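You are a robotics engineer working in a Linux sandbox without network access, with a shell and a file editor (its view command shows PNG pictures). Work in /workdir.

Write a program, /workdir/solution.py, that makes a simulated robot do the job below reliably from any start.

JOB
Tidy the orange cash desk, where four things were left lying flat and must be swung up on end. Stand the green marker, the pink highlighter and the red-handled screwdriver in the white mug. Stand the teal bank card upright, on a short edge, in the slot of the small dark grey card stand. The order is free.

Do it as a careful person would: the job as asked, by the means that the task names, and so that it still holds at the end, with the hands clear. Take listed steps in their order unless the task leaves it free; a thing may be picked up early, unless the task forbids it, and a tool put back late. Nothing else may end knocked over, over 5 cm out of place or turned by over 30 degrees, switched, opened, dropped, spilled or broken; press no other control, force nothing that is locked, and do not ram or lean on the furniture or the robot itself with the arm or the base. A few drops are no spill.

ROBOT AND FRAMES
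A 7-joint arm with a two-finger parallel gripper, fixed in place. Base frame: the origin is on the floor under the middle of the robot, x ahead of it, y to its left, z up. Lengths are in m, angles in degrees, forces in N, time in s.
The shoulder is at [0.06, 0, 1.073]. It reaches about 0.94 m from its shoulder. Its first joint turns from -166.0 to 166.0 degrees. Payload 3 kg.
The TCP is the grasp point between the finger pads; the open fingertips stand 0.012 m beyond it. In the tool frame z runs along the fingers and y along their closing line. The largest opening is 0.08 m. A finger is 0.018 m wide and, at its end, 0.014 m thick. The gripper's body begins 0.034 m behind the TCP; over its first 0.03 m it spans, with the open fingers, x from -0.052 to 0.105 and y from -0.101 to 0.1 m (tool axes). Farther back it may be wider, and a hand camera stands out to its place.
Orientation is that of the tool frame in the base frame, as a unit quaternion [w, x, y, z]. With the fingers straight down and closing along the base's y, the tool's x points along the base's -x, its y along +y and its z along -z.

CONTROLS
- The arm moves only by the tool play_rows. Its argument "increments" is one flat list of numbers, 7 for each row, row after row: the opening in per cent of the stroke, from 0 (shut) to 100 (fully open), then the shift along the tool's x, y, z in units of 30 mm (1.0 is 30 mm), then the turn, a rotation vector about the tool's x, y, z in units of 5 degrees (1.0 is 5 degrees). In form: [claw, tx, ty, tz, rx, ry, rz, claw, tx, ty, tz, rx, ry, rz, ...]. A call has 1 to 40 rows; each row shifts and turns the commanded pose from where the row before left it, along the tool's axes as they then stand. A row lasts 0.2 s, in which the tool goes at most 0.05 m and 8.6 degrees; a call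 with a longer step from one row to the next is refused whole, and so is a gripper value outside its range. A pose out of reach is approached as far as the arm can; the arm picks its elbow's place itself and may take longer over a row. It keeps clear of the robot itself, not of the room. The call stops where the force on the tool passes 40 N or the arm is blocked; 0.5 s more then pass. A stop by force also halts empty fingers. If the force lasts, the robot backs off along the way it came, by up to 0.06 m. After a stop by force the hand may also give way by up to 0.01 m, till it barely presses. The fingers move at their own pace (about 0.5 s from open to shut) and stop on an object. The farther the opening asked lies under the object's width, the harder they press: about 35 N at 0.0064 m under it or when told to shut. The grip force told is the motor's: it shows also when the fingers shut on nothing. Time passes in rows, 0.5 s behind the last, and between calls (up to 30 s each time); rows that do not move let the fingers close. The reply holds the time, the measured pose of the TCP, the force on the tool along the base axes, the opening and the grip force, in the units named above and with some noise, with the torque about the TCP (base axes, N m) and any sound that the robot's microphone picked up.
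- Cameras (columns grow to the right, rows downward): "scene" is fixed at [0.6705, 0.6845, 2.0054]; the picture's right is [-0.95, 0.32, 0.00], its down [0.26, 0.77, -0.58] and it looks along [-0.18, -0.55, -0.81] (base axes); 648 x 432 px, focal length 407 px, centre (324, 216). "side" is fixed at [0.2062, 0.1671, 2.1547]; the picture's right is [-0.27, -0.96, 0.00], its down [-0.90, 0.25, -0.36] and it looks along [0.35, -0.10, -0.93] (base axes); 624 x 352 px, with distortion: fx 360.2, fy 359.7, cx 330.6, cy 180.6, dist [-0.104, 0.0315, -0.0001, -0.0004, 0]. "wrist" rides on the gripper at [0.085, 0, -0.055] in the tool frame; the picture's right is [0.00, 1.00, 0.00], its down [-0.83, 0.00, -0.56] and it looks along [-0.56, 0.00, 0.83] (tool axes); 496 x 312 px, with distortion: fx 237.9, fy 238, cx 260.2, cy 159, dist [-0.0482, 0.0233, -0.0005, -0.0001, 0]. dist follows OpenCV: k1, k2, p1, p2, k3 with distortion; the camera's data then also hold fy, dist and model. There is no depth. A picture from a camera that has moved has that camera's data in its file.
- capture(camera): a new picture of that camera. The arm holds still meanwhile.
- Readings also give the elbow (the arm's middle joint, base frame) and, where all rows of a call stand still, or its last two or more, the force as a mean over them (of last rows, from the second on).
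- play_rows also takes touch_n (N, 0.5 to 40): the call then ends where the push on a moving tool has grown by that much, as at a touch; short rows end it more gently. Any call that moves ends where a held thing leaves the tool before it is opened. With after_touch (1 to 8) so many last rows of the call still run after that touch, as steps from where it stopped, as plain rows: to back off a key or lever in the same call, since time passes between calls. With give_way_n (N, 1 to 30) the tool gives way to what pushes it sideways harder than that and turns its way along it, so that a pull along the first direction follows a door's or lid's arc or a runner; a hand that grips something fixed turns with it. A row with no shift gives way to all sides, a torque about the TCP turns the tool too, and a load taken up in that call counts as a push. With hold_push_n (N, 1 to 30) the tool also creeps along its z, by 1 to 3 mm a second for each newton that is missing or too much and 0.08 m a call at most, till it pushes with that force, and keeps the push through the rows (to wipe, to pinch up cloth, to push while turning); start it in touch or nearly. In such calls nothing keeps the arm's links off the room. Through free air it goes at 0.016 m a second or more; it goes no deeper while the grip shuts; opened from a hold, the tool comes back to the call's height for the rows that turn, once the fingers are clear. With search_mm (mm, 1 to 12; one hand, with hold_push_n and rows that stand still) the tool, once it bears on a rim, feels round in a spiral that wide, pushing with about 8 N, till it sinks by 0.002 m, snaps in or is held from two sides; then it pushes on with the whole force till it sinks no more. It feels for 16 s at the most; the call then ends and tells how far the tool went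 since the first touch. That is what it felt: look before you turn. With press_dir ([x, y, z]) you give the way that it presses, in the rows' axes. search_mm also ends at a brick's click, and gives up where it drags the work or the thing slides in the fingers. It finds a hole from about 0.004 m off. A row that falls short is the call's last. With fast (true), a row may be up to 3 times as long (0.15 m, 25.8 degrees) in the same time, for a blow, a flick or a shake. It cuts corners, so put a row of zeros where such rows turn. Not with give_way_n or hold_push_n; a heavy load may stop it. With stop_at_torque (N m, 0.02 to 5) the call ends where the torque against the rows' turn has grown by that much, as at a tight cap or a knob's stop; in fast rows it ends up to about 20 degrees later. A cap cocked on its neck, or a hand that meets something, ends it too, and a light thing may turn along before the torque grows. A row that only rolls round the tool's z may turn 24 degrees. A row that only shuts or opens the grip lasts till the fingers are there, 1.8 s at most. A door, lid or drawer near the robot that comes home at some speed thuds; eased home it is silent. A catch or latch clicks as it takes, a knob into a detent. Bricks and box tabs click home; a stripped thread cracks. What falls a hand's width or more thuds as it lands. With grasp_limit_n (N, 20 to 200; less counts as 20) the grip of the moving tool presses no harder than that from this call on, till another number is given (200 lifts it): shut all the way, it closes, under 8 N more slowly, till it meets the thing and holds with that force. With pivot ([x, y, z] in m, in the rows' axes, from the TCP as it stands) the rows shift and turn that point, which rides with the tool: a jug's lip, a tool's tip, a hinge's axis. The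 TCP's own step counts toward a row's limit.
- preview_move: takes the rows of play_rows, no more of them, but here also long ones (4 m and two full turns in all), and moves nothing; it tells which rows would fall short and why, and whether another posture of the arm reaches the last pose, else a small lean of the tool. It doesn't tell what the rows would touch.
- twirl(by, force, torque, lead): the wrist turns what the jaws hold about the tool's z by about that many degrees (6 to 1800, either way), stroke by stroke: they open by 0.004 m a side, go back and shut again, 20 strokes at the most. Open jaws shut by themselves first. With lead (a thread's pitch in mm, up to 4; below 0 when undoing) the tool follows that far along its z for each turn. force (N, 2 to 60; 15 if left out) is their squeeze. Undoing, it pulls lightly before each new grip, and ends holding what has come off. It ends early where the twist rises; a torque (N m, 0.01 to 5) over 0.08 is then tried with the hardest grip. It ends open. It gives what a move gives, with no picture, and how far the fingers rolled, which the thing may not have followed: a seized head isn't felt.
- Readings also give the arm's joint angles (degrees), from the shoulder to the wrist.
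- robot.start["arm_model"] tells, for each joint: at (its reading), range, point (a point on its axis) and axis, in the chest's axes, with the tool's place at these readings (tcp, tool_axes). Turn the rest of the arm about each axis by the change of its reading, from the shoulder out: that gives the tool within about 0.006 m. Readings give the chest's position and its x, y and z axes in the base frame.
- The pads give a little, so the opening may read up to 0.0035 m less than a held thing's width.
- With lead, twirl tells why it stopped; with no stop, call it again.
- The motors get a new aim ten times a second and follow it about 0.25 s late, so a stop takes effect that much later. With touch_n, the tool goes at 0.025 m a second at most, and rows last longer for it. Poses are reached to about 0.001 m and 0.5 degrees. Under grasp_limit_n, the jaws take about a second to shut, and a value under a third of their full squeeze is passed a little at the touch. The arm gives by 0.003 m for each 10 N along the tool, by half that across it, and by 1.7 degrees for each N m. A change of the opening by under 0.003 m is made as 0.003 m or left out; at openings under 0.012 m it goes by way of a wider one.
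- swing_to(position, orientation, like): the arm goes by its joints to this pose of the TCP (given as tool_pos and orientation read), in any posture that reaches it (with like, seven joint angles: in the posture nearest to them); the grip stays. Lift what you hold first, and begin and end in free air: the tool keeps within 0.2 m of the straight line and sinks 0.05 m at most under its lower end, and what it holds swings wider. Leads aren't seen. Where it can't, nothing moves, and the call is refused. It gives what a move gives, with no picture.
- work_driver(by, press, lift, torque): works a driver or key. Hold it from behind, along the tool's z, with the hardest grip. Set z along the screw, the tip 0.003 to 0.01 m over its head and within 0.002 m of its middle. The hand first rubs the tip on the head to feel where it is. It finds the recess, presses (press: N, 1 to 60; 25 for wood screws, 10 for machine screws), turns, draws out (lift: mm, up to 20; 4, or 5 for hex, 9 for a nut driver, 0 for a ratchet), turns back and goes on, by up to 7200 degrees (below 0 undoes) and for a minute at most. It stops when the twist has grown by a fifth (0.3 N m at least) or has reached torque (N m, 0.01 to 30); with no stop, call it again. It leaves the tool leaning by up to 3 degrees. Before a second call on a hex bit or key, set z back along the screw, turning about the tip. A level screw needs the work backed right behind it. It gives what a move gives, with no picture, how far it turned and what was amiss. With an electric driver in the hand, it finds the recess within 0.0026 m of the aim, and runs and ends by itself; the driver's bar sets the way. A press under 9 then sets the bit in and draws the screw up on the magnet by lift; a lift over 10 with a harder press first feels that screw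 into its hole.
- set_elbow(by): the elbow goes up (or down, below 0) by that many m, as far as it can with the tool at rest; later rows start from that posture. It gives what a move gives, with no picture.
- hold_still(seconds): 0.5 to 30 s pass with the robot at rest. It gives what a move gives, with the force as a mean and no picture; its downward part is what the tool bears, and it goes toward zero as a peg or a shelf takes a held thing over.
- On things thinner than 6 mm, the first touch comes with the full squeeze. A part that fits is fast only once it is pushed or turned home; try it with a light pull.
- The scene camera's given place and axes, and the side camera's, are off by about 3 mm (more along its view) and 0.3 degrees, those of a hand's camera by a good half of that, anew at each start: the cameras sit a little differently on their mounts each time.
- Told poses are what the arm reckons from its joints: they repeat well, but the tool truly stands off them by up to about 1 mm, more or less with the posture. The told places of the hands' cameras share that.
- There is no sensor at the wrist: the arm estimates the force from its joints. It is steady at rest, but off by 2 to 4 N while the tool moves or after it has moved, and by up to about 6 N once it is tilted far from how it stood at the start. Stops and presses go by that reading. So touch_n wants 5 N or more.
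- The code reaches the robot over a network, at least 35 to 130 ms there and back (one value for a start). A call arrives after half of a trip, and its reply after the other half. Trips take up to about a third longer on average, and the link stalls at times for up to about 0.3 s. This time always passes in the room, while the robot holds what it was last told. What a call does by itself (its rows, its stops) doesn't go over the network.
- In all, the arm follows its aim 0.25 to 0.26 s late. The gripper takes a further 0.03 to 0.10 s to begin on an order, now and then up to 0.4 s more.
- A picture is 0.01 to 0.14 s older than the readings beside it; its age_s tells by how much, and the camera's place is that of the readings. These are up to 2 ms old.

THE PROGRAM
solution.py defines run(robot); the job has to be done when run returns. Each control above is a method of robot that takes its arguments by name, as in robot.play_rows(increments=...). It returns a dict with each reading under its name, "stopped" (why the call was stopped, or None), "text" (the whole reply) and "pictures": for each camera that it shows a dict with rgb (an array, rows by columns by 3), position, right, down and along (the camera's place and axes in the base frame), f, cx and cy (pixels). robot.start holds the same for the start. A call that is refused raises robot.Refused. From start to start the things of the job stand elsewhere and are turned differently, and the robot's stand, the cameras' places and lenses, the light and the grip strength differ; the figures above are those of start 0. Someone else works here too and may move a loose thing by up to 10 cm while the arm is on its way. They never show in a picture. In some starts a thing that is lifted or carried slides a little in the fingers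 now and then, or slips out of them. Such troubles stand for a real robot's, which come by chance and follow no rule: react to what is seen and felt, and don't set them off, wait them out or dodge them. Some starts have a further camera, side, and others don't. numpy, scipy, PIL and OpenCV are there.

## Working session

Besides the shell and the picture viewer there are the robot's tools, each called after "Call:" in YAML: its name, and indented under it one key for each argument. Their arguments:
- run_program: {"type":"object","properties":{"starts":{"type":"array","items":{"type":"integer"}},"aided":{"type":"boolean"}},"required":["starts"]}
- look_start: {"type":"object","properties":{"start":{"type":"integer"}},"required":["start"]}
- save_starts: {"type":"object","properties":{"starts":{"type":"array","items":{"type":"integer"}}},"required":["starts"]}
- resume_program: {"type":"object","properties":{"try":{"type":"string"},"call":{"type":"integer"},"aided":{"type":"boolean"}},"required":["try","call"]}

Start 0 reads:
time_s: 0.0
tool_pos: [0.1744, 0.2877, 1.4714]
orientation: [0.0, 0.0, 1.0, 0.0]
wrist_force: [0.0, 0.0, 0.0]
moment: [0.0, 0.0, 0.0]
gripper_width: 0.0799
grasp_force: 0.1
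joint angles: [61.8, -23.7, 3.7, 79.7, 1.8, 124.0, 66.2]
elbow: [0.0308, -0.043, 1.3949]
chest position: [0.0002, 0.0001, 1.073]
chest axes: [[1.0, 0.0, 0.0], [0.0, 1.0, 0.0], [0.0, 0.0, 1.0]]
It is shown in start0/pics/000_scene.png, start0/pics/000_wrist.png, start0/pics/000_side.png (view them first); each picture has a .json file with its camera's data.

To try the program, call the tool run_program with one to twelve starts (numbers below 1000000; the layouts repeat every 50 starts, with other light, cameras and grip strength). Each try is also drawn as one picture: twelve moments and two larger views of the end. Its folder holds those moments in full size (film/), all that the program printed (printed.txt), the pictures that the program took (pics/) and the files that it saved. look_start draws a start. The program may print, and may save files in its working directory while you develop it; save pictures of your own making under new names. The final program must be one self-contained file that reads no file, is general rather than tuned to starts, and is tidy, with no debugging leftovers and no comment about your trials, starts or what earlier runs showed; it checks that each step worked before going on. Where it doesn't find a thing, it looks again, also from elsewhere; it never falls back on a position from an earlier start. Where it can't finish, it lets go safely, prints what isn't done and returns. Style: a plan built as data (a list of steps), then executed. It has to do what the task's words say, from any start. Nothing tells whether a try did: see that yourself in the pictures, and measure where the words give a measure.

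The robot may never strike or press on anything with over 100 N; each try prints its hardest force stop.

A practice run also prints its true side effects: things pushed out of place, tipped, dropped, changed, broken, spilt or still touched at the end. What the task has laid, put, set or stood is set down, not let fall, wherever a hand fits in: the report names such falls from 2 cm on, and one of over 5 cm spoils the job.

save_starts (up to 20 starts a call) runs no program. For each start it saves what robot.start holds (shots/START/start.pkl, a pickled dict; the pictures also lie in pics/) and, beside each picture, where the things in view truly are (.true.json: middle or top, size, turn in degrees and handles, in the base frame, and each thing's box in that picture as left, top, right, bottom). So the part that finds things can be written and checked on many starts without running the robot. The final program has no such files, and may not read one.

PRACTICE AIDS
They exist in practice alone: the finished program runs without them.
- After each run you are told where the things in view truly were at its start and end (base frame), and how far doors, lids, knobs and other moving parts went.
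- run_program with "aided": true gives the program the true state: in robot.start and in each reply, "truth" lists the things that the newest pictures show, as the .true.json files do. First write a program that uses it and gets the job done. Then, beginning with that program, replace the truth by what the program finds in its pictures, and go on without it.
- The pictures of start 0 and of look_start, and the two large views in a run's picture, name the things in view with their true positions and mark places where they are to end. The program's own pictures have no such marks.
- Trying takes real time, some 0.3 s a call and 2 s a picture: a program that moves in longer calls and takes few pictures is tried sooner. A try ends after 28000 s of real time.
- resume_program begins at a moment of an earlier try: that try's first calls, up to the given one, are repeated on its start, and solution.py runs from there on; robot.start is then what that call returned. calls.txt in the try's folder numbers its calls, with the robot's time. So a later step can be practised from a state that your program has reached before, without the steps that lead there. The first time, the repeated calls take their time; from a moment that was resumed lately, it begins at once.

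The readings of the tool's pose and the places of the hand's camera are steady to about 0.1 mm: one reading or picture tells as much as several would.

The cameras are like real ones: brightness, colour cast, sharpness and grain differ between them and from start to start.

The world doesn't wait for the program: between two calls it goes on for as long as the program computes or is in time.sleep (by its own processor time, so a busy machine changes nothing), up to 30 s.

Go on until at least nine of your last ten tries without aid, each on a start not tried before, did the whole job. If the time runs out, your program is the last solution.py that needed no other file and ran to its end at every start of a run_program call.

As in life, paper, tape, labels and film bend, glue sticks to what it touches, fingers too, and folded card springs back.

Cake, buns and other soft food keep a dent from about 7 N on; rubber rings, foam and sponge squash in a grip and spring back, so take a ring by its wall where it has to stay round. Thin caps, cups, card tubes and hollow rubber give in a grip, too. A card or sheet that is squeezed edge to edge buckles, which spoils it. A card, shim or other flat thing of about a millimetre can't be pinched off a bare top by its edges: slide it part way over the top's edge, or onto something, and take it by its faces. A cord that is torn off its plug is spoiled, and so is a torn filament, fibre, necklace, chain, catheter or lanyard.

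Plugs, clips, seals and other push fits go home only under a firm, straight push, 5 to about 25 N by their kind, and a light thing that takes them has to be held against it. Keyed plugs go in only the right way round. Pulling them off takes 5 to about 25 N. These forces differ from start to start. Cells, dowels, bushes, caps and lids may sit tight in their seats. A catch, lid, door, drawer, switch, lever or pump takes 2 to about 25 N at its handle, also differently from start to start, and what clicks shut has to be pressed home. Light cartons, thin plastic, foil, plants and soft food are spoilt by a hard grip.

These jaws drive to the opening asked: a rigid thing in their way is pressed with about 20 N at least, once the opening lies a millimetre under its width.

```bash
cd /workdir && ls -laR . | head -50 && cat start0/pics/*.json; nproc; free -g; python3 -c "import cv2, scipy, numpy; print(cv2.__version__, scipy.__version__, numpy.__version__)"; pip list 2>/dev/null
```

```text
.:
total 16
drwxr-xr-x  4 agent agent 4096 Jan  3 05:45 .
drwxr-xr-x 22 root  root  4096 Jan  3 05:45 ..
drwxr-xr-x  2 agent agent 4096 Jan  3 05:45 pics
drwxr-xr-x  3 agent agent 4096 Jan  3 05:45 start0

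./pics:
total 8
drwxr-xr-x 2 agent agent 4096 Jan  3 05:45 .
drwxr-xr-x 4 agent agent 4096 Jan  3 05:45 ..

./start0:
total 12
drwxr-xr-x 3 agent agent 4096 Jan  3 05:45 .
drwxr-xr-x 4 agent agent 4096 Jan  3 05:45 ..
drwxr-xr-x 2 agent agent 4096 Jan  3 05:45 pics

./start0/pics:
total 1068
drwxr-xr-x 2 agent agent   4096 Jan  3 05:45 .
drwxr-xr-x 3 agent agent   4096 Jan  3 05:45 ..
-rw-r--r-- 1 agent agent    198 Jan  1  1970 000_scene.json
-rw-r--r-- 1 agent agent 488493 Jan  1  1970 000_scene.png
-rw-r--r-- 1 agent agent    277 Jan  1  1970 000_side.json
-rw-r--r-- 1 agent agent 336222 Jan  1  1970 000_side.png
-rw-r--r-- 1 agent agent    276 Jan  1  1970 000_wrist.json
-rw-r--r-- 1 agent agent 239143 Jan  1  1970 000_wrist.png
{"position": [0.6705, 0.6845, 2.0054], "right": [-0.9482, 0.3176, 0.0], "down": [0.2584, 0.7715, -0.5814], "along": [-0.1847, -0.5513, -0.8136], "f": 407.0, "cx": 324.0, "cy": 216.0, "age_s": 0.093}{"position": [0.2062, 0.1671, 2.1547], "right": [-0.2652, -0.9642, 0.0], "down": [-0.8979, 0.247, -0.3644], "along": [0.3513, -0.0966, -0.9312], "f": 360.2, "cx": 330.6, "cy": 180.6, "fy": 359.7, "dist": [-0.104, 0.0315, -0.0001, -0.0004, 0], "model": "radial", "age_s": 0.118}{"position": [0.0883, 0.2874, 1.5253], "right": [-0.0022, 1.0, -0.0012], "down": [0.8276, 0.0024, 0.5614], "along": [0.5614, 0.0003, -0.8276], "f": 237.9, "cx": 260.2, "cy": 159.0, "fy": 238.0, "dist": [-0.0482, 0.0233, -0.0005, -0.0001, 0], "model": "radial", "age_s": 0.021}2
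               total        used        free      shared  buff/cache   available
Mem:               3           0           3           0           0           3
Swap:              0           0           0
4.12.0 1.16.1 2.3.5
```

View /workdir/start0/pics/000_scene.png

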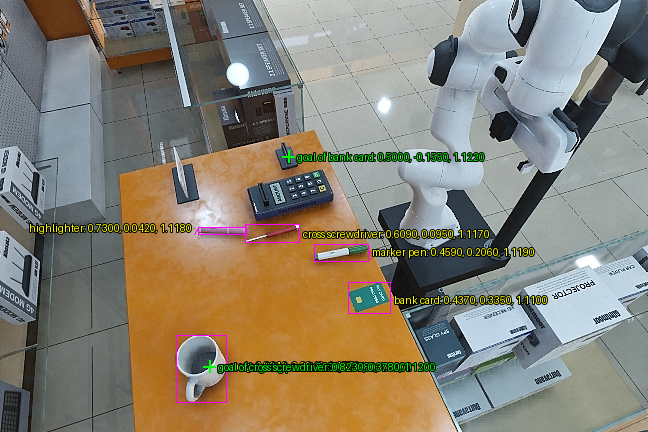

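View /workdir/start0/pics/000_wrist.png

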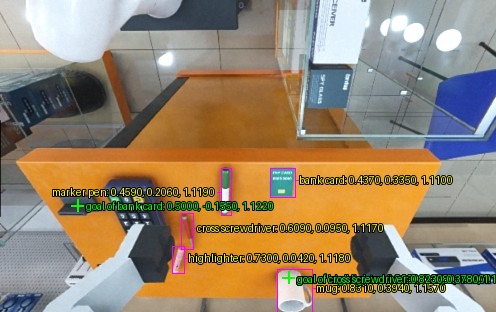

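View /workdir/start0/pics/000_side.png

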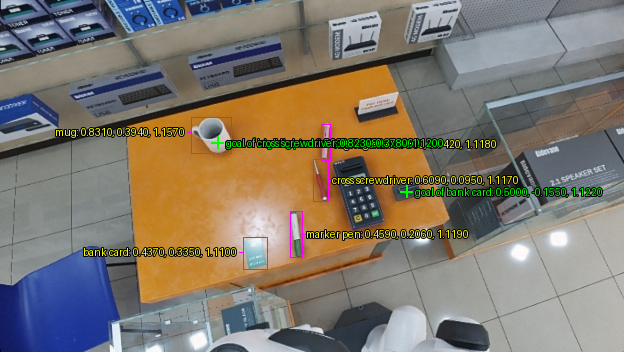

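Call:
save_starts:
  starts: [0,1,2,3,4,5,6,7,8,9,10,11,12,13,14,15,16,17,18,19]

```text
shots/0: start.pkl, pics/000_scene.true.json, pics/000_wrist.true.json, pics/000_side.true.json
shots/1: start.pkl, pics/000_scene.true.json, pics/000_wrist.true.json, pics/000_side.true.json
shots/2: start.pkl, pics/000_scene.true.json, pics/000_wrist.true.json, pics/000_side.true.json
shots/3: start.pkl, pics/000_scene.true.json, pics/000_wrist.true.json, pics/000_side.true.json
shots/4: start.pkl, pics/000_scene.true.json, pics/000_wrist.true.json, pics/000_side.true.json
shots/5: start.pkl, pics/000_scene.true.json, pics/000_wrist.true.json, pics/000_side.true.json
shots/6: start.pkl, pics/000_scene.true.json, pics/000_wrist.true.json, pics/000_side.true.json
shots/7: start.pkl, pics/000_scene.true.json, pics/000_wrist.true.json, pics/000_side.true.json
shots/8: start.pkl, pics/000_scene.true.json, pics/000_wrist.true.json, pics/000_side.true.json
shots/9: start.pkl, pics/000_scene.true.json, pics/000_wrist.true.json, pics/000_side.true.json
shots/10: start.pkl, pics/000_scene.true.json, pics/000_wrist.true.json, pics/000_side.true.json
shots/11: start.pkl, pics/000_scene.true.json, pics/000_wrist.true.json, pics/000_side.true.json
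shots/12: start.pkl, pics/000_scene.true.json, pics/000_wrist.true.json, pics/000_side.true.json
shots/13: start.pkl, pics/000_scene.true.json, pics/000_wrist.true.json, pics/000_side.true.json
shots/14: start.pkl, pics/000_scene.true.json, pics/000_wrist.true.json, pics/000_side.true.json
shots/15: start.pkl, pics/000_scene.true.json, pics/000_wrist.true.json, pics/000_side.true.json
shots/16: start.pkl, pics/000_scene.true.json, pics/000_wrist.true.json, pics/000_side.true.json
shots/17: start.pkl, pics/000_scene.true.json, pics/000_wrist.true.json, pics/000_side.true.json
shots/18: start.pkl, pics/000_scene.true.json, pics/000_wrist.true.json, pics/000_side.true.json
shots/19: start.pkl, pics/000_scene.true.json, pics/000_wrist.true.json, pics/000_side.true.json
```

```bash
cd /workdir && ls -R shots/0 shots/1; cat shots/0/pics/000_scene.true.json; echo; cat shots/1/pics/000_scene.true.json; python3 -c "
import pickle
s=pickle.load(open('shots/0/start.pkl','rb'))
for k,v in s.items():
    if k=='pictures':
        for c,p in v.items(): print(c,{a:(b if a!='rgb' else b.shape) for a,b in p.items()})
    else: print(k,repr(v))
"
```

```text
shots/0:
pics
start.pkl

shots/0/pics:
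000_scene.json
000_scene.png
000_scene.true.json
000_side.json
000_side.png
000_side.true.json
000_wrist.json
000_wrist.png
000_wrist.true.json

shots/1:
pics
start.pkl

shots/1/pics:
000_scene.json
000_scene.png
000_scene.true.json
000_side.json
000_side.png
000_side.true.json
000_wrist.json
000_wrist.png
000_wrist.true.json
{"time_s": 0.0, "things": [{"name": "marker pen", "centre": [0.459, 0.206, 1.119], "size": [0.135, 0.02, 0.018], "yaw": 174.0, "tilt": 0, "foot_top_z": [1.11, 1.128], "box": [314, 244, 368, 261]}, {"name": "mug", "centre": [0.831, 0.394, 1.157], "size": [0.116, 0.078, 0.095], "yaw": 65.0, "tilt": 0, "foot_top_z": [1.11, 1.205], "handles": [[0.854, 0.443, 1.165]], "box": [176, 335, 226, 402]}, {"name": "highlighter", "centre": [0.73, 0.042, 1.118], "size": [0.122, 0.017, 0.017], "yaw": 160.0, "tilt": 0, "foot_top_z": [1.11, 1.127], "box": [198, 227, 246, 234]}, {"name": "cross screwdriver", "centre": [0.609, 0.095, 1.117], "size": [0.015, 0.015, 0.143], "yaw": -90.0, "tilt": 90, "foot_top_z": [1.109, 1.125], "box": [245, 224, 299, 242]}, {"name": "bank card", "centre": [0.437, 0.335, 1.11], "size": [0.054, 0.001, 0.086], "yaw": -90.0, "tilt": 90, "foot_top_z": [1.11, 1.111], "box": [348, 282, 390, 313]}, {"name": "payment card stand first well", "top": [0.5, -0.155, 1.122], "size": [0.056, 0.003], "yaw": -90.0}]}
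{"time_s": 0.0, "things": [{"name": "marker pen", "centre": [0.095, 0.472, 1.119], "size": [0.135, 0.02, 0.018], "yaw": 43.0, "tilt": 0, "foot_top_z": [1.11, 1.128], "box": [309, 185, 363, 212]}, {"name": "mug", "centre": [0.323, 0.81, 1.157], "size": [0.116, 0.078, 0.095], "yaw": 120.0, "tilt": 0, "foot_top_z": [1.11, 1.205], "handles": [[0.296, 0.856, 1.165]], "box": [493, 201, 543, 257]}, {"name": "highlighter", "centre": [0.484, 0.512, 1.118], "size": [0.122, 0.017, 0.017], "yaw": -45.0, "tilt": 0, "foot_top_z": [1.11, 1.127], "box": [406, 309, 436, 366]}, {"name": "cross screwdriver", "centre": [0.328, 0.462, 1.117], "size": [0.015, 0.015, 0.143], "yaw": -45.0, "tilt": 90, "foot_top_z": [1.109, 1.125], "box": [333, 262, 399, 292]}, {"name": "bank card", "centre": [0.037, 0.511, 1.11], "size": [0.054, 0.001, 0.086], "yaw": -45.0, "tilt": 90, "foot_top_z": [1.11, 1.111], "box": [322, 170, 363, 194]}, {"name": "payment card stand first well", "top": [0.428, 0.209, 1.122], "size": [0.056, 0.003], "yaw": -45.0}, {"name": "card terminal clear key", "centre": [0.266, 0.296, 1.153], "handles": [[0.266, 0.296, 1.156]], "moves": "slides", "axis": [0.0, 0.0, -1.0], "now": -0.0, "shut_open": [0.0, 0.003], "box": [272, 258, 284, 269]}, {"name": "card terminal seven key", "centre": [0.284, 0.314, 1.153], "handles": [[0.284, 0.314, 1.156]], "moves": "slides", "axis": [0.0, 0.0, -1.0], "now": -0.0, "shut_open": [0.0, 0.003], "box": [283, 263, 295, 274]}, {"name": "card terminal four key", "centre": [0.303, 0.332, 1.153], "handles": [[0.303, 0.332, 1.156]], "moves": "slides", "axis": [0.0, 0.0, -1.0], "now": -0.0, "shut_open": [0.0, 0.003], "box": [294, 267, 307, 279]}, {"name": "card terminal zero key", "centre": [0.284, 0.277, 1.153], "handles": [[0.284, 0.277, 1.156]], "moves": "slides",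 "axis": [0.0, 0.0, -1.0], "now": -0.0, "shut_open": [0.0, 0.003], "box": [265, 267, 277, 279]}, {"name": "card terminal eight key", "centre": [0.303, 0.296, 1.153], "handles": [[0.303, 0.296, 1.156]], "moves": "slides", "axis": [0.0, 0.0, -1.0], "now": -0.0, "shut_open": [0.0, 0.003], "box": [276, 272, 289, 284]}, {"name": "card terminal one key", "centre": [0.321, 0.351, 1.153], "handles": [[0.321, 0.351, 1.156]], "moves": "slides", "axis": [0.0, 0.0, -1.0], "now": -0.0, "shut_open": [0.0, 0.003], "box": [306, 273, 319, 284]}, {"name": "card terminal five key", "centre": [0.321, 0.314, 1.153], "handles": [[0.321, 0.314, 1.156]], "moves": "slides", "axis": [0.0, 0.0, -1.0], "now": -0.0, "shut_open": [0.0, 0.003], "box": [288, 277, 300, 289]}, {"name": "card terminal enter key", "centre": [0.303, 0.259, 1.153], "handles": [[0.303, 0.259, 1.156]], "moves": "slides", "axis": [0.0, 0.0, -1.0], "now": -0.0, "shut_open": [0.0, 0.003], "box": [257, 277, 270, 288]}, {"name": "card terminal two key", "centre": [0.339, 0.332, 1.153], "handles": [[0.339, 0.332, 1.156]], "moves": "slides", "axis": [0.0, 0.0, -1.0], "now": -0.0, "shut_open": [0.0, 0.003], "box": [299, 282, 312, 294]}, {"name": "card terminal nine key", "centre": [0.321, 0.277, 1.153], "handles": [[0.321, 0.277, 1.156]], "moves": "slides", "axis": [0.0, 0.0, -1.0], "now": -0.0, "shut_open": [0.0, 0.003], "box": [269, 282, 282, 294]}]}stopped None
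text 'time_s: 0.0\ntool_pos: [0.1744, 0.2877, 1.4714]\norientation: [0.0, 0.0, 1.0, 0.0]\nwrist_force: [0.0, 0.0, 0.0]\nmoment: [0.0, 0.0, 0.0]\ngripper_width: 0.0799\ngrasp_force: 0.1\njoint angles: [61.8, -23.7, 3.7, 79.7, 1.8, 124.0, 66.2]\nelbow: [0.0308, -0.043, 1.3949]\nchest position: [0.0002, 0.0001, 1.073]\nchest axes: [[1.0, 0.0, 0.0], [0.0, 1.0, 0.0], [0.0, 0.0, 1.0]]'
time_s 0.0
tool_pos [0.1744, 0.2877, 1.4714]
orientation [0.0, 0.0, 1.0, 0.0]
wrist_force [0.0, 0.0, 0.0]
moment [0.0, 0.0, 0.0]
gripper_width 0.0799
grasp_force 0.1
joint angles [61.8, -23.7, 3.7, 79.7, 1.8, 124.0, 66.2]
elbow [0.0308, -0.043, 1.3949]
chest position [0.0002, 0.0001, 1.073]
chest axes [[1.0, 0.0, 0.0], [0.0, 1.0, 0.0], [0.0, 0.0, 1.0]]
scene {'position': array([0.6705, 0.6845, 2.0054]), 'right': array([-0.9482,  0.3176,  0.    ]), 'down': array([ 0.2584,  0.7715, -0.5814]), 'along': array([-0.1847, -0.5513, -0.8136]), 'f': 407.0, 'cx': 324.0, 'cy': 216.0, 'age_s': 0.093, 'rgb': (432, 648, 3)}
wrist {'position': array([0.0883, 0.2874, 1.5253]), 'right': array([-0.0022,  1.    , -0.0012]), 'down': array([0.8276, 0.0024, 0.5614]), 'along': array([ 5.614e-01,  3.000e-04, -8.276e-01]), 'f': 237.9, 'cx': 260.2, 'cy': 159.0, 'fy': 238.0, 'dist': array([-0.0482,  0.0233, -0.0005, -0.0001,  0.    ]), 'model': 'radial', 'age_s': 0.021, 'rgb': (312, 496, 3)}
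side {'position': array([0.2062, 0.1671, 2.1547]), 'right': array([-0.2652, -0.9642,  0.    ]), 'down': array([-0.8979,  0.247 , -0.3644]), 'along': array([ 0.3513, -0.0966, -0.9312]), 'f': 360.2, 'cx': 330.6, 'cy': 180.6, 'fy': 359.7, 'dist': array([-1.04e-01,  3.15e-02, -1.00e-04, -4.00e-04,  0.00e+00]), 'model': 'radial', 'age_s': 0.118, 'rgb': (352, 624, 3)}
arm_model {'at': [61.84, -23.73, 3.65, 79.71, 1.78, 123.99, 66.15], 'range': [[-164.0, 164.0], [-99.0, 99.0], [-164.0, 164.0], [6.0, 174.0], [-164.0, 164.0], [-33.0, 179.0], [-209.0, 119.0]], 'point': [[0.06, 0.0, 0.0], [0.06, 0.0, 0.0], [0.0, -0.1121, 0.2893], [0.0309, -0.0432, 0.3224], [0.1386, 0.207, 0.6054], [0.1386, 0.207, 0.6054], [0.1741, 0.2875, 0.4983]], 'axis': [[0.0, 0.0, 1.0], [-0.8816, 0.472, 0.0], [-0.19, -0.3548, 0.9154], [-0.9073, 0.4196, -0.0256], [0.335, 0.7586, 0.5588], [-0.9148, 0.4039, 0.0002], [-0.0003, -0.0002, -1.0]], 'slides': [False, False, False, False, False, False, False], 'tcp': [0.1741, 0.2875, 0.3983], 'tool_axes': [[-1.0, -0.0004, 0.0003], [-0.0004, 1.0, -0.0002], [-0.0003, -0.0002, -1.0]]}
```

Call:
save_starts:
  starts: [20,21,22,23,24,25,26,27,28,29,30,31,32,33,34,35,36,37,38,39]

```text
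shots/20: start.pkl, pics/000_scene.true.json, pics/000_wrist.true.json, pics/000_side.true.json
shots/21: start.pkl, pics/000_scene.true.json, pics/000_wrist.true.json, pics/000_side.true.json
shots/22: start.pkl, pics/000_scene.true.json, pics/000_wrist.true.json, pics/000_side.true.json
shots/23: start.pkl, pics/000_scene.true.json, pics/000_wrist.true.json, pics/000_side.true.json
shots/24: start.pkl, pics/000_scene.true.json, pics/000_wrist.true.json, pics/000_side.true.json
shots/25: start.pkl, pics/000_scene.true.json, pics/000_wrist.true.json, pics/000_side.true.json
shots/26: start.pkl, pics/000_scene.true.json, pics/000_wrist.true.json, pics/000_side.true.json
shots/27: start.pkl, pics/000_scene.true.json, pics/000_wrist.true.json, pics/000_side.true.json
shots/28: start.pkl, pics/000_scene.true.json, pics/000_wrist.true.json, pics/000_side.true.json
shots/29: start.pkl, pics/000_scene.true.json, pics/000_wrist.true.json, pics/000_side.true.json
shots/30: start.pkl, pics/000_scene.true.json, pics/000_wrist.true.json, pics/000_side.true.json
shots/31: start.pkl, pics/000_scene.true.json, pics/000_wrist.true.json, pics/000_side.true.json
shots/32: start.pkl, pics/000_scene.true.json, pics/000_wrist.true.json, pics/000_side.true.json
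shots/33: start.pkl, pics/000_scene.true.json, pics/000_wrist.true.json, pics/000_side.true.json
shots/34: start.pkl, pics/000_scene.true.json, pics/000_wrist.true.json, pics/000_side.true.json
shots/35: start.pkl, pics/000_scene.true.json, pics/000_wrist.true.json, pics/000_side.true.json
shots/36: start.pkl, pics/000_scene.true.json, pics/000_wrist.true.json, pics/000_side.true.json
shots/37: start.pkl, pics/000_scene.true.json, pics/000_wrist.true.json, pics/000_side.true.json
shots/38: start.pkl, pics/000_scene.true.json, pics/000_wrist.true.json, pics/000_side.true.json
shots/39: start.pkl, pics/000_scene.true.json, pics/000_wrist.true.json, pics/000_side.true.json
```

```bash
cd /workdir && cat > summ.py <<'E'
import pickle,json,glob,sys,os
import numpy as np
for i in range(0,50):
    if not os.path.exists(f'shots/{i}'): continue
    s=pickle.load(open(f'shots/{i}/start.pkl','rb'))
    T={}
    for f in glob.glob(f'shots/{i}/pics/*.true.json'):
        for t in json.load(open(f))['things']: T[t['name']]=t
    print(i,'tool',s['tool_pos'],s['orientation'],'chest',s['chest position'],s['joint angles'],{c:(p['rgb'].shape[:2],p['f'],p['position'].round(2).tolist()) for c,p in s['pictures'].items()})
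    print('    ',' | '.join(f"{n[:9]} {t.get('centre',t.get('top'))} {t.get('yaw')}" for n,t in sorted(T.items()) if 'key' not in n))
    if i<100: print('    ',[ (t['size']) for n,t in sorted(T.items()) if 'key' not in n])
E
python3 summ.py | head -60
```

```text
0 tool [0.1744, 0.2877, 1.4714] [0.0, 0.0, 1.0, 0.0] chest [0.0002, 0.0001, 1.073] [61.8, -23.7, 3.7, 79.7, 1.8, 124.0, 66.2] {'scene': ((432, 648), 407.0, [0.67, 0.68, 2.01]), 'wrist': ((312, 496), 237.9, [0.09, 0.29, 1.53]), 'side': ((352, 624), 360.2, [0.21, 0.17, 2.15])}
     bank card [0.437, 0.335, 1.11] -90.0 | cross scr [0.609, 0.095, 1.117] -90.0 | highlight [0.73, 0.042, 1.118] 160.0 | marker pe [0.459, 0.206, 1.119] 174.0 | mug [0.831, 0.394, 1.157] 65.0 | payment c [0.5, -0.155, 1.122] -90.0
     [[0.054, 0.001, 0.086], [0.015, 0.015, 0.143], [0.122, 0.017, 0.017], [0.135, 0.02, 0.018], [0.116, 0.078, 0.095], [0.056, 0.003]]
1 tool [0.0357, 0.4091, 1.417] [0.0, 0.0, 1.0, 0.0] chest [0.0, -0.0002, 1.073] [107.2, -15.1, -10.3, 82.0, -2.9, 112.8, 96.1] {'scene': ((432, 648), 505.1, [0.88, 0.2, 1.95]), 'wrist': ((312, 496), 237.9, [-0.05, 0.41, 1.47]), 'side': ((352, 624), 313.5, [0.42, 0.64, 2.18])}
     bank card [0.037, 0.511, 1.11] -45.0 | cross scr [0.328, 0.462, 1.117] -45.0 | highlight [0.484, 0.512, 1.118] -45.0 | marker pe [0.095, 0.472, 1.119] 43.0 | mug [0.323, 0.81, 1.157] 120.0 | payment c [0.428, 0.209, 1.122] -45.0
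     [[0.054, 0.001, 0.086], [0.015, 0.015, 0.143], [0.122, 0.017, 0.017], [0.135, 0.02, 0.018], [0.116, 0.078, 0.095], [0.056, 0.003]]
2 tool [0.2783, 0.3295, 1.3957] [0.0, -0.001, 1.0, 0.0] chest [0.0, 0.0002, 1.073] [50.2, -19.6, 4.4, 90.3, 1.6, 109.3, 54.8] {'scene': ((432, 648), 478.0, [0.83, -0.03, 1.89]), 'wrist': ((312, 496), 237.9, [0.19, 0.33, 1.45]), 'side': ((352, 624), 448.7, [0.59, 0.66, 2.17])}
     bank card [0.037, 0.511, 1.11] -45.0 | cross scr [0.328, 0.462, 1.117] -45.0 | highlight [0.425, 0.59, 1.118] 125.0 | marker pe [0.283, 0.628, 1.119] 3.0 | mug [0.257, 0.826, 1.157] 92.0 | payment c [0.428, 0.209, 1.122] -45.0
     [[0.054, 0.001, 0.086], [0.015, 0.015, 0.143], [0.122, 0.017, 0.017], [0.135, 0.02, 0.018], [0.116, 0.078, 0.095], [0.056, 0.003]]
3 tool [0.3918, -0.1231, 1.4229] [0.0, 0.0, 1.0, 0.0] chest [-0.0001, 0.0, 1.0731] [-8.9, -23.6, -7.2, 88.8, -3.1, 114.6, -16.8] {'scene': ((432, 648), 593.5, [0.11, 0.59, 2.08]), 'wrist': ((312, 496), 237.9, [0.31, -0.12, 1.48]), 'side': ((352, 624), 448.7, [0.76, 0.24, 2.2])}
     bank card [0.437, 0.385, 1.11] -90.0 | cross scr [0.609, 0.145, 1.117] -90.0 | highlight [0.534, 0.449, 1.118] -138.0 | marker pe [0.429, 0.224, 1.119] 42.0 | mug [0.679, 0.556, 1.157] 53.0 | payment c [0.5, -0.105, 1.131] -90.0 | payment c [0.5, -0.105, 1.122] -90.0
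     [[0.054, 0.001, 0.086], [0.015, 0.015, 0.143], [0.122, 0.017, 0.017], [0.135, 0.02, 0.018], [0.116, 0.078, 0.095], [0.08, 0.05, 0.042], [0.056, 0.003]]
4 tool [0.3344, 0.0297, 1.4868] [0.0, 0.0, 1.0, 0.0] chest [-0.0002, -0.0001, 1.073] [4.6, -26.1, 0.8, 78.3, 0.5, 127.8, 5.6] {'scene': ((432, 648), 593.5, [0.02, 1.03, 1.98]), 'wrist': ((312, 496), 237.9, [0.25, 0.03, 1.54]), 'side': ((352, 624), 258.9, [0.43, 0.01, 2.18])}
     bank card [0.387, 0.385, 1.11] -90.0 | cross scr [0.559, 0.145, 1.117] -90.0 | highlight [0.489, 0.363, 1.118] 97.0 | marker pe [0.375, 0.29, 1.119] 40.0 | mug [0.673, 0.367, 1.157] 162.0 | payment c [0.45, -0.105, 1.122] -90.0
     [[0.054, 0.001, 0.086], [0.015, 0.015, 0.143], [0.122, 0.017, 0.017], [0.135, 0.02, 0.018], [0.116, 0.078, 0.095], [0.056, 0.003]]
5 tool [0.3965, -0.1053, 1.4219] [0.0, 0.0, 1.0, 0.0] chest [0.0001, -0.0001, 1.0731] [-7.1, -23.9, -6.4, 89.3, -2.9, 114.4, -14.2] {'scene': ((432, 648), 542.7, [0.83, -0.89, 1.91]), 'wrist': ((312, 496), 237.9, [0.31, -0.11, 1.48]), 'side': ((352, 624), 281.2, [0.74, -0.31, 2.17])}
     bank card [0.511, -0.037, 1.11] -135.0 | cross scr [0.462, -0.328, 1.117] -135.0 | highlight [0.564, -0.247, 1.118] 128.0 | marker pe [0.456, -0.134, 1.119] 48.0 | mug [0.817, -0.383, 1.157] 30.0 | payment c [0.209, -0.428, 1.122] -135.0
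     [[0.054, 0.001, 0.086], [0.015, 0.015, 0.143], [0.122, 0.017, 0.017], [0.135, 0.02, 0.018], [0.116, 0.078, 0.095], [0.056, 0.003]]
6 tool [0.3675, -0.1081, 1.4467] [0.0, 0.0, 1.0, 0.0] chest [-0.0001, 0.0001, 1.0729] [-6.4, -25.0, -7.5, 85.4, -3.6, 119.4, -15.0] {'scene': ((432, 648), 500.4, [-0.07, 0.55, 1.79]), 'wrist': ((312, 496), 237.9, [0.28, -0.11, 1.5]), 'side': ((352, 624), 448.7, [0.79, -0.02, 2.12])}
     bank card [0.487, 0.435, 1.11] -90.0 | cross scr [0.659, 0.195, 1.117] -90.0 | highlight [0.721, 0.429, 1.118] 117.0 | marker pe [0.504, 0.28, 1.119] -2.0 | mug [0.744, 0.285, 1.157] 83.0 | payment c [0.55, -0.055, 1.131] -90.0 | payment c [0.55, -0.055, 1.122] -90.0
     [[0.054, 0.001, 0.086], [0.015, 0.015, 0.143], [0.122, 0.017, 0.017], [0.135, 0.02, 0.018], [0.116, 0.078, 0.095], [0.08, 0.05, 0.042], [0.056, 0.003]]
7 tool [0.3672, 0.1841, 1.4167] [-0.001, 0.001, 1.0, 0.0] chest [0.0, -0.0, 1.073] [21.1, -23.5, 6.2, 89.9, 2.8, 113.6, 28.0] {'scene': ((432, 648), 474.6, [0.69, 0.62, 1.94]), 'wrist': ((312, 496), 237.9, [0.28, 0.18, 1.47]), 'side': ((352, 624), 448.7, [0.53, -0.24, 2.11])}
     bank card [0.387, 0.335, 1.11] -90.0 | cross scr [0.559, 0.095, 1.117] -90.0 | highlight [0.706, 0.102, 1.118] 101.0 | marker pe [0.375, 0.256, 1.119] 35.0 | mug [0.747, 0.258, 1.157] -15.0 | payment c [0.45, -0.155, 1.122] -90.0
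     [[0.054, 0.001, 0.086], [0.015, 0.015, 0.143], [0.122, 0.017, 0.017], [0.135, 0.02, 0.018], [0.116, 0.078, 0.095], [0.056, 0.003]]
8 tool [0.4739, -0.0982, 1.3953] [0.0, -0.001, 1.0, 0.0] chest [-0.0, 0.0, 1.0731] [-9.6, -14.5, -2.9, 85.5, -0.7, 109.0, -12.7] {'scene': ((432, 648), 567.6, [0.93, 0.56, 1.95]), 'wrist': ((312, 496), 237.9, [0.39, -0.1, 1.45]), 'side': ((352, 624), 345.3, [0.42, 0.19, 2.2])}
     bank card [0.387, 0.385, 1.11] -90.0 | cross scr [0.559, 0.145, 1.117] -90.0 | highlight [0.446, 0.268, 1.118] -53.0 | marker pe [0.643, 0.229, 1.119] -146.0 | mug [0.667, 0.419, 1.157] 152.0 | payment c [0.45, -0.105, 1.131] -90.0 | payment c [0.45, -0.105, 1.122] -90.0
     [[0.054, 0.001, 0.086], [0.015, 0.015, 0.143], [0.122, 0.017, 0.017], [0.135, 0.02, 0.018], [0.116, 0.078, 0.095], [0.08, 0.05, 0.042], [0.056, 0.003]]
9 tool [0.1432, 0.3844, 1.3966] [0.001, -0.002, 1.0, 0.001] chest [0.0001, -0.0001, 1.073] [70.2, -20.0, 5.3, 90.4, 1.9, 109.4, 75.7] {'scene': ((432, 648), 506.2, [0.95, 0.29, 1.92]), 'wrist': ((312, 496), 237.9, [0.06, 0.38, 1.45]), 'side': ((352, 624), 302.1, [0.35, 0.62, 2.22])}
     bank card [0.037, 0.511, 1.11] -45.0 | cross scr [0.328, 0.462, 1.117] -45.0 | highlight [0.457, 0.58, 1.118] 69.0 | marker pe [0.142, 0.607, 1.119] -115.0 | mug [0.246, 0.813, 1.157] -60.0 | payment c [0.428, 0.209, 1.122] -45.0
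     [[0.054, 0.001, 0.086], [0.015, 0.015, 0.143], [0.122, 0.017, 0.017], [0.135, 0.02, 0.018], [0.116, 0.078, 0.095], [0.056, 0.003]]
10 tool [0.3357, 0.0016, 1.4786] [0.0, 0.0, 1.0, 0.0] chest [-0.0, -0.0001, 1.0729] [0.0, -27.4, 0.2, 81.0, 0.1, 126.4, 0.3] {'scene': ((432, 648), 445.8, [1.07, 0.32, 2.07]), 'wrist': ((312, 496), 237.9, [0.25, 0.0, 1.53]), 'side': ((352, 624), 448.7, [0.65, -0.1, 2.2])}
     bank card [0.437, 0.385, 1.11] -90.0 | cross scr [0.609, 0.145, 1.117] -90.0 | highlight [0.743, 0.067, 1.118] -153.0 | marker pe [0.514, 0.41, 1.119] 74.0 | mug [0.819, 0.396, 1.157] 57.0 | payment c [0.5, -0.105, 1.122] -90.0
     [[0.054, 0.001, 0.086], [0.015, 0.015, 0.143], [0.122, 0.017, 0.017], [0.135, 0.02, 0.018], [0.116, 0.078, 0.095], [0.056, 0.003]]
11 tool [0.3823, -0.0134, 1.3952] [-0.001, 0.0, 1.0, -0.001] chest [0.0003, 0.0, 1.073] [0.3, -31.2, -1.5, 99.9, -0.9, 111.4, -1.3] {'scene': ((432, 648), 593.5, [1.19, 0.05, 1.92]), 'wrist': ((312, 496), 237.9, [0.3, -0.01, 1.45]), 'side': ((352, 624), 373.6, [0.45, 0.46, 2.15])}
     bank card [0.387, 0.335, 1.11] -90.0 | cross scr [0.559, 0.095, 1.117] -90.0 | highlight [0.532, 0.208, 1.118] -129.0 | marker pe [0.52, 0.411, 1.119] 17.0 | mug [0.736, 0.258, 1.157] -26.0 | payment c [0.45, -0.155, 1.122] -90.0
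     [[0.054, 0.001, 0.086], [0.015, 0.015, 0.143], [0.122, 0.017, 0.017], [0.135, 0.02, 0.018], [0.116, 0.078, 0.095], [0.056, 0.003]]
12 tool [0.1768, 0.2853, 1.4552] [0.0, 0.0, 1.0, 0.0] chest [0.0001, -0.0, 1.0729] [52.3, -26.7, 8.5, 85.0, 4.4, 121.4, 62.1] {'scene': ((432, 648), 477.6, [0.8, -0.31, 1.98]), 'wrist': ((312, 496), 237.9, [0.09, 0.29, 1.51]), 'side': ((352, 624), 448.9, [0.22, 0.11, 2.14])}
     bank card [0.387, 0.385, 1.11] -90.0 | cross scr [0.559, 0.145, 1.117] -90.0 | highlight [0.735, 0.116, 1.118] 74.0 | marker pe [0.506, 0.245, 1.119] -143.0 | mug [0.66, 0.299, 1.157] 116.0 | payment c [0.45, -0.105, 1.122] -90.0
     [[0.054, 0.001, 0.086], [0.015, 0.015, 0.143], [0.122, 0.017, 0.017], [0.135, 0.02, 0.018], [0.116, 0.078, 0.095], [0.056, 0.003]]
13 tool [0.2517, 0.4089, 1.3958] [0.0, 0.0, 1.0, 0.0] chest [0.0001, -0.0, 1.0731] [63.9, -9.7, 0.8, 80.4, 0.2, 109.3, 64.8] {'scene': ((432, 648), 555.7, [1.23, 0.0, 1.82]), 'wrist': ((312, 496), 237.9, [0.17, 0.41, 1.45]), 'side': ((352, 624), 292.1, [0.25, -0.09, 2.13])}
     bank card [0.437, 0.385, 1.11] -90.0 | cross scr [0.609, 0.145, 1.117] -90.0 | highlight [0.74, 0.383, 1.118] -125.0 | marker pe [0.519, 0.25, 1.119] 100.0 | mug [0.548, 0.401, 1.157] 127.0 | payment c [0.5, -0.105, 1.122] -90.0
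     [[0.054, 0.001, 0.086], [0.015, 0.015, 0.143], [0.122, 0.017, 0.017], [0.135, 0.02, 0.018], [0.116, 0.078, 0.095], [0.056, 0.003]]
14 tool [0.1952, 0.347, 1.3957] [0.0, 0.001, 1.0, 0.0] chest [-0.0, 0.0001, 1.073] [61.3, -23.5, 4.9, 93.7, 2.0, 109.7, 66.6] {'scene': ((432, 648), 533.0, [1.18, -0.11, 1.85]), 'wrist': ((312, 496), 237.9, [0.11, 0.35, 1.45]), 'side': ((352, 624), 321.9, [0.39, 0.44, 2.21])}
     bank card [0.387, 0.335, 1.11] -90.0 | cross scr [0.559, 0.095, 1.117] -90.0 | highlight [0.701, 0.122, 1.118] -110.0 | marker pe [0.509, 0.332, 1.119] 163.0 | mug [0.549, 0.501, 1.157] -156.0 | payment c [0.45, -0.155, 1.122] -90.0
     [[0.054, 0.001, 0.086], [0.015, 0.015, 0.143], [0.122, 0.017, 0.017], [0.135, 0.02, 0.018], [0.116, 0.078, 0.095], [0.056, 0.003]]
15 tool [0.3726, -0.1732, 1.4568] [0.001, 0.001, 1.0, 0.0] chest [0.0002, 0.0, 1.0729] [-14.1, -18.7, -9.8, 78.0, -3.6, 120.3, -25.1] {'scene': ((432, 648), 449.8, [-0.24, -0.61, 1.84]), 'wrist': ((312, 496), 237.9, [0.29, -0.17, 1.51]), 'side': ((352, 624), 421.9, [0.5, -0.18, 2.23])}
     bank card [0.511, -0.037, 1.11] -135.0 | cross scr [0.462, -0.328, 1.117] -135.0 | highlight [0.57, -0.444, 1.118] -147.0 | marker pe [0.485, -0.173, 1.119] 132.0 | mug [0.831, -0.304, 1.157] 140.0 | payment c [0.209, -0.428, 1.122] -135.0
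     [[0.054, 0.001, 0.086], [0.015, 0.015, 0.143], [0.122, 0.017, 0.017], [0.135, 0.02, 0.018], [0.116, 0.078, 0.095], [0.056, 0.003]]
16 tool [0.2457, 0.3288, 1.4274] [0.0, 0.0, 1.0, 0.0] chest [0.0001, 0.0, 1.0732] [51.7, -19.2, 6.0, 84.3, 2.2, 114.7, 58.3] {'scene': ((432, 648), 593.5, [1.13, 1.07, 1.92]), 'wrist': ((312, 496), 237.9, [0.16, 0.33, 1.48]), 'side': ((352, 624), 427.8, [0.48, 0.31, 2.2])}
     bank card [0.437, 0.385, 1.11] -90.0 | cross scr [0.609, 0.145, 1.117] -90.0 | highlight [0.814, 0.204, 1.118] -104.0 | marker pe [0.513, 0.277, 1.119] 110.0 | mug [0.805, 0.392, 1.157] -41.0 | payment c [0.5, -0.105, 1.122] -90.0
     [[0.054, 0.001, 0.086], [0.015, 0.015, 0.143], [0.122, 0.017, 0.017], [0.135, 0.02, 0.018], [0.116, 0.078, 0.095], [0.056, 0.003]]
17 tool [0.3663, 0.1865, 1.4191] [0.0, 0.0, 1.0, 0.0] chest [-0.0001, -0.0001, 1.0729] [19.8, -23.3, 7.3, 89.2, 3.2, 113.9, 27.8] {'scene': ((432, 648), 536.9, [0.95, -0.18, 2.01]), 'wrist': ((312, 496), 237.9, [0.28, 0.19, 1.47]), 'side': ((352, 624), 348.7, [0.35, 0.22, 2.15])}
     bank card [0.437, 0.385, 1.11] -90.0 | cross scr [0.609, 0.145, 1.117] -90.0 | highlight [0.825, 0.198, 1.118] -101.0 | marker pe [0.449, 0.297, 1.119] -22.0 | mug [0.658, 0.276, 1.157] 32.0 | payment c [0.5, -0.105, 1.122] -90.0
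     [[0.054, 0.001, 0.086], [0.015, 0.015, 0.143], [0.122, 0.017, 0.017], [0.135, 0.02, 0.018], [0.116, 0.078, 0.095], [0.056, 0.003]]
18 tool [0.2678, 0.3115, 1.4281] [-0.001, 0.0, 1.0, -0.001] chest [-0.0, 0.0, 1.0729] [48.1, -19.4, 5.5, 84.3, 2.1, 115.1, 54.2] {'scene': ((432, 648), 551.5, [1.23, -0.09, 1.8]), 'wrist': ((312, 496), 237.9, [0.18, 0.31, 1.48]), 'side': ((352, 624), 448.7, [0.75, 0.09, 2.21])}
     bank card [0.387, 0.385, 1.11] -90.0 | cross scr [0.559, 0.145, 1.117] -90.0 | highlight [0.711, 0.148, 1.118] -147.0 | marker pe [0.659, 0.251, 1.119] 177.0 | mug [0.622, 0.499, 1.157] 103.0 | payment c [0.45, -0.105, 1.122] -90.0
     [[0.054, 0.001, 0.086], [0.015, 0.015, 0.143], [0.122, 0.017, 0.017], [0.135, 0.02, 0.018], [0.116, 0.078, 0.095], [0.056, 0.003]]
19 tool [0.2152, 0.3188, 1.4433] [0.0, 0.0, 1.0, 0.0] chest [0.0001, -0.0, 1.073] [53.4, -20.8, 6.8, 82.7, 2.7, 118.0, 61.0] {'scene': ((432, 648), 458.7, [0.77, -0.32, 1.98]), 'wrist': ((312, 496), 237.9, [0.13, 0.32, 1.5]), 'side': ((352, 624), 374.0, [0.41, 0.25, 2.22])}
     bank card [0.437, 0.435, 1.11] -90.0 | cross scr [0.609, 0.195, 1.117] -90.0 | highlight [0.698, 0.398, 1.118] -118.0 | marker pe [0.463, 0.28, 1.119] -74.0 | mug [0.499, 0.563, 1.157] -88.0 | payment c [0.5, -0.055, 1.122] -90.0
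     [[0.054, 0.001, 0.086], [0.015, 0.015, 0.143], [0.122, 0.017, 0.017], [0.135, 0.02, 0.018], [0.116, 0.078, 0.095], [0.056, 0.003]]Traceback (most recent call last):
  File "/workdir/summ.py", line 10, in <module>
    print('    ',' | '.join(f"{n[:9]} {t.get('centre',t.get('top'))} {t.get('yaw')}" for n,t in sorted(T.items()) if 'key' not in n))
    ~~~~~^^^^^^^^^^^^^^^^^^^^^^^^^^^^^^^^^^^^^^^^^^^^^^^^^^^^^^^^^^^^^^^^^^^^^^^^^^^^^^^^^^^^^^^^^^^^^^^^^^^^^^^^^^^^^^^^^^^^^^^^^^^^
BrokenPipeError: [Errno 32] Broken pipe
```

```bash
cd /workdir && mkdir -p v && cat > mont.py <<'E'
import sys,cv2,numpy as np
def mont(files,cols,out,scale=1.0,labels=True):
    ims=[]
    for f in files:
        im=cv2.imread(f) if isinstance(f,str) else f
        if im is None: continue
        if scale!=1: im=cv2.resize(im,None,fx=scale,fy=scale,interpolation=cv2.INTER_CUBIC if scale>1 else cv2.INTER_AREA)
        if labels and isinstance(f,str): cv2.putText(im,f[-32:],(3,12),0,0.4,(0,255,255),1)
        ims.append(im)
    h=max(i.shape[0] for i in ims); w=max(i.shape[1] for i in ims)
    rows=(len(ims)+cols-1)//cols
    M=np.zeros((rows*h,cols*w,3),np.uint8)
    for k,i in enumerate(ims): M[k//cols*h:k//cols*h+i.shape[0],k%cols*w:k%cols*w+i.shape[1]]=i
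    cv2.imwrite(out,M)
if __name__=='__main__':
    mont(sys.argv[4:],int(sys.argv[2]),sys.argv[1],float(sys.argv[3]))
E
python3 mont.py v/a.png 3 1 shots/{1,2,3,4,5,6,7,8,9}/pics/000_scene.png; python3 mont.py v/b.png 3 1 shots/{1,2,3,4,5,6,7,8,9}/pics/000_wrist.png
```

```text
(no output)
```

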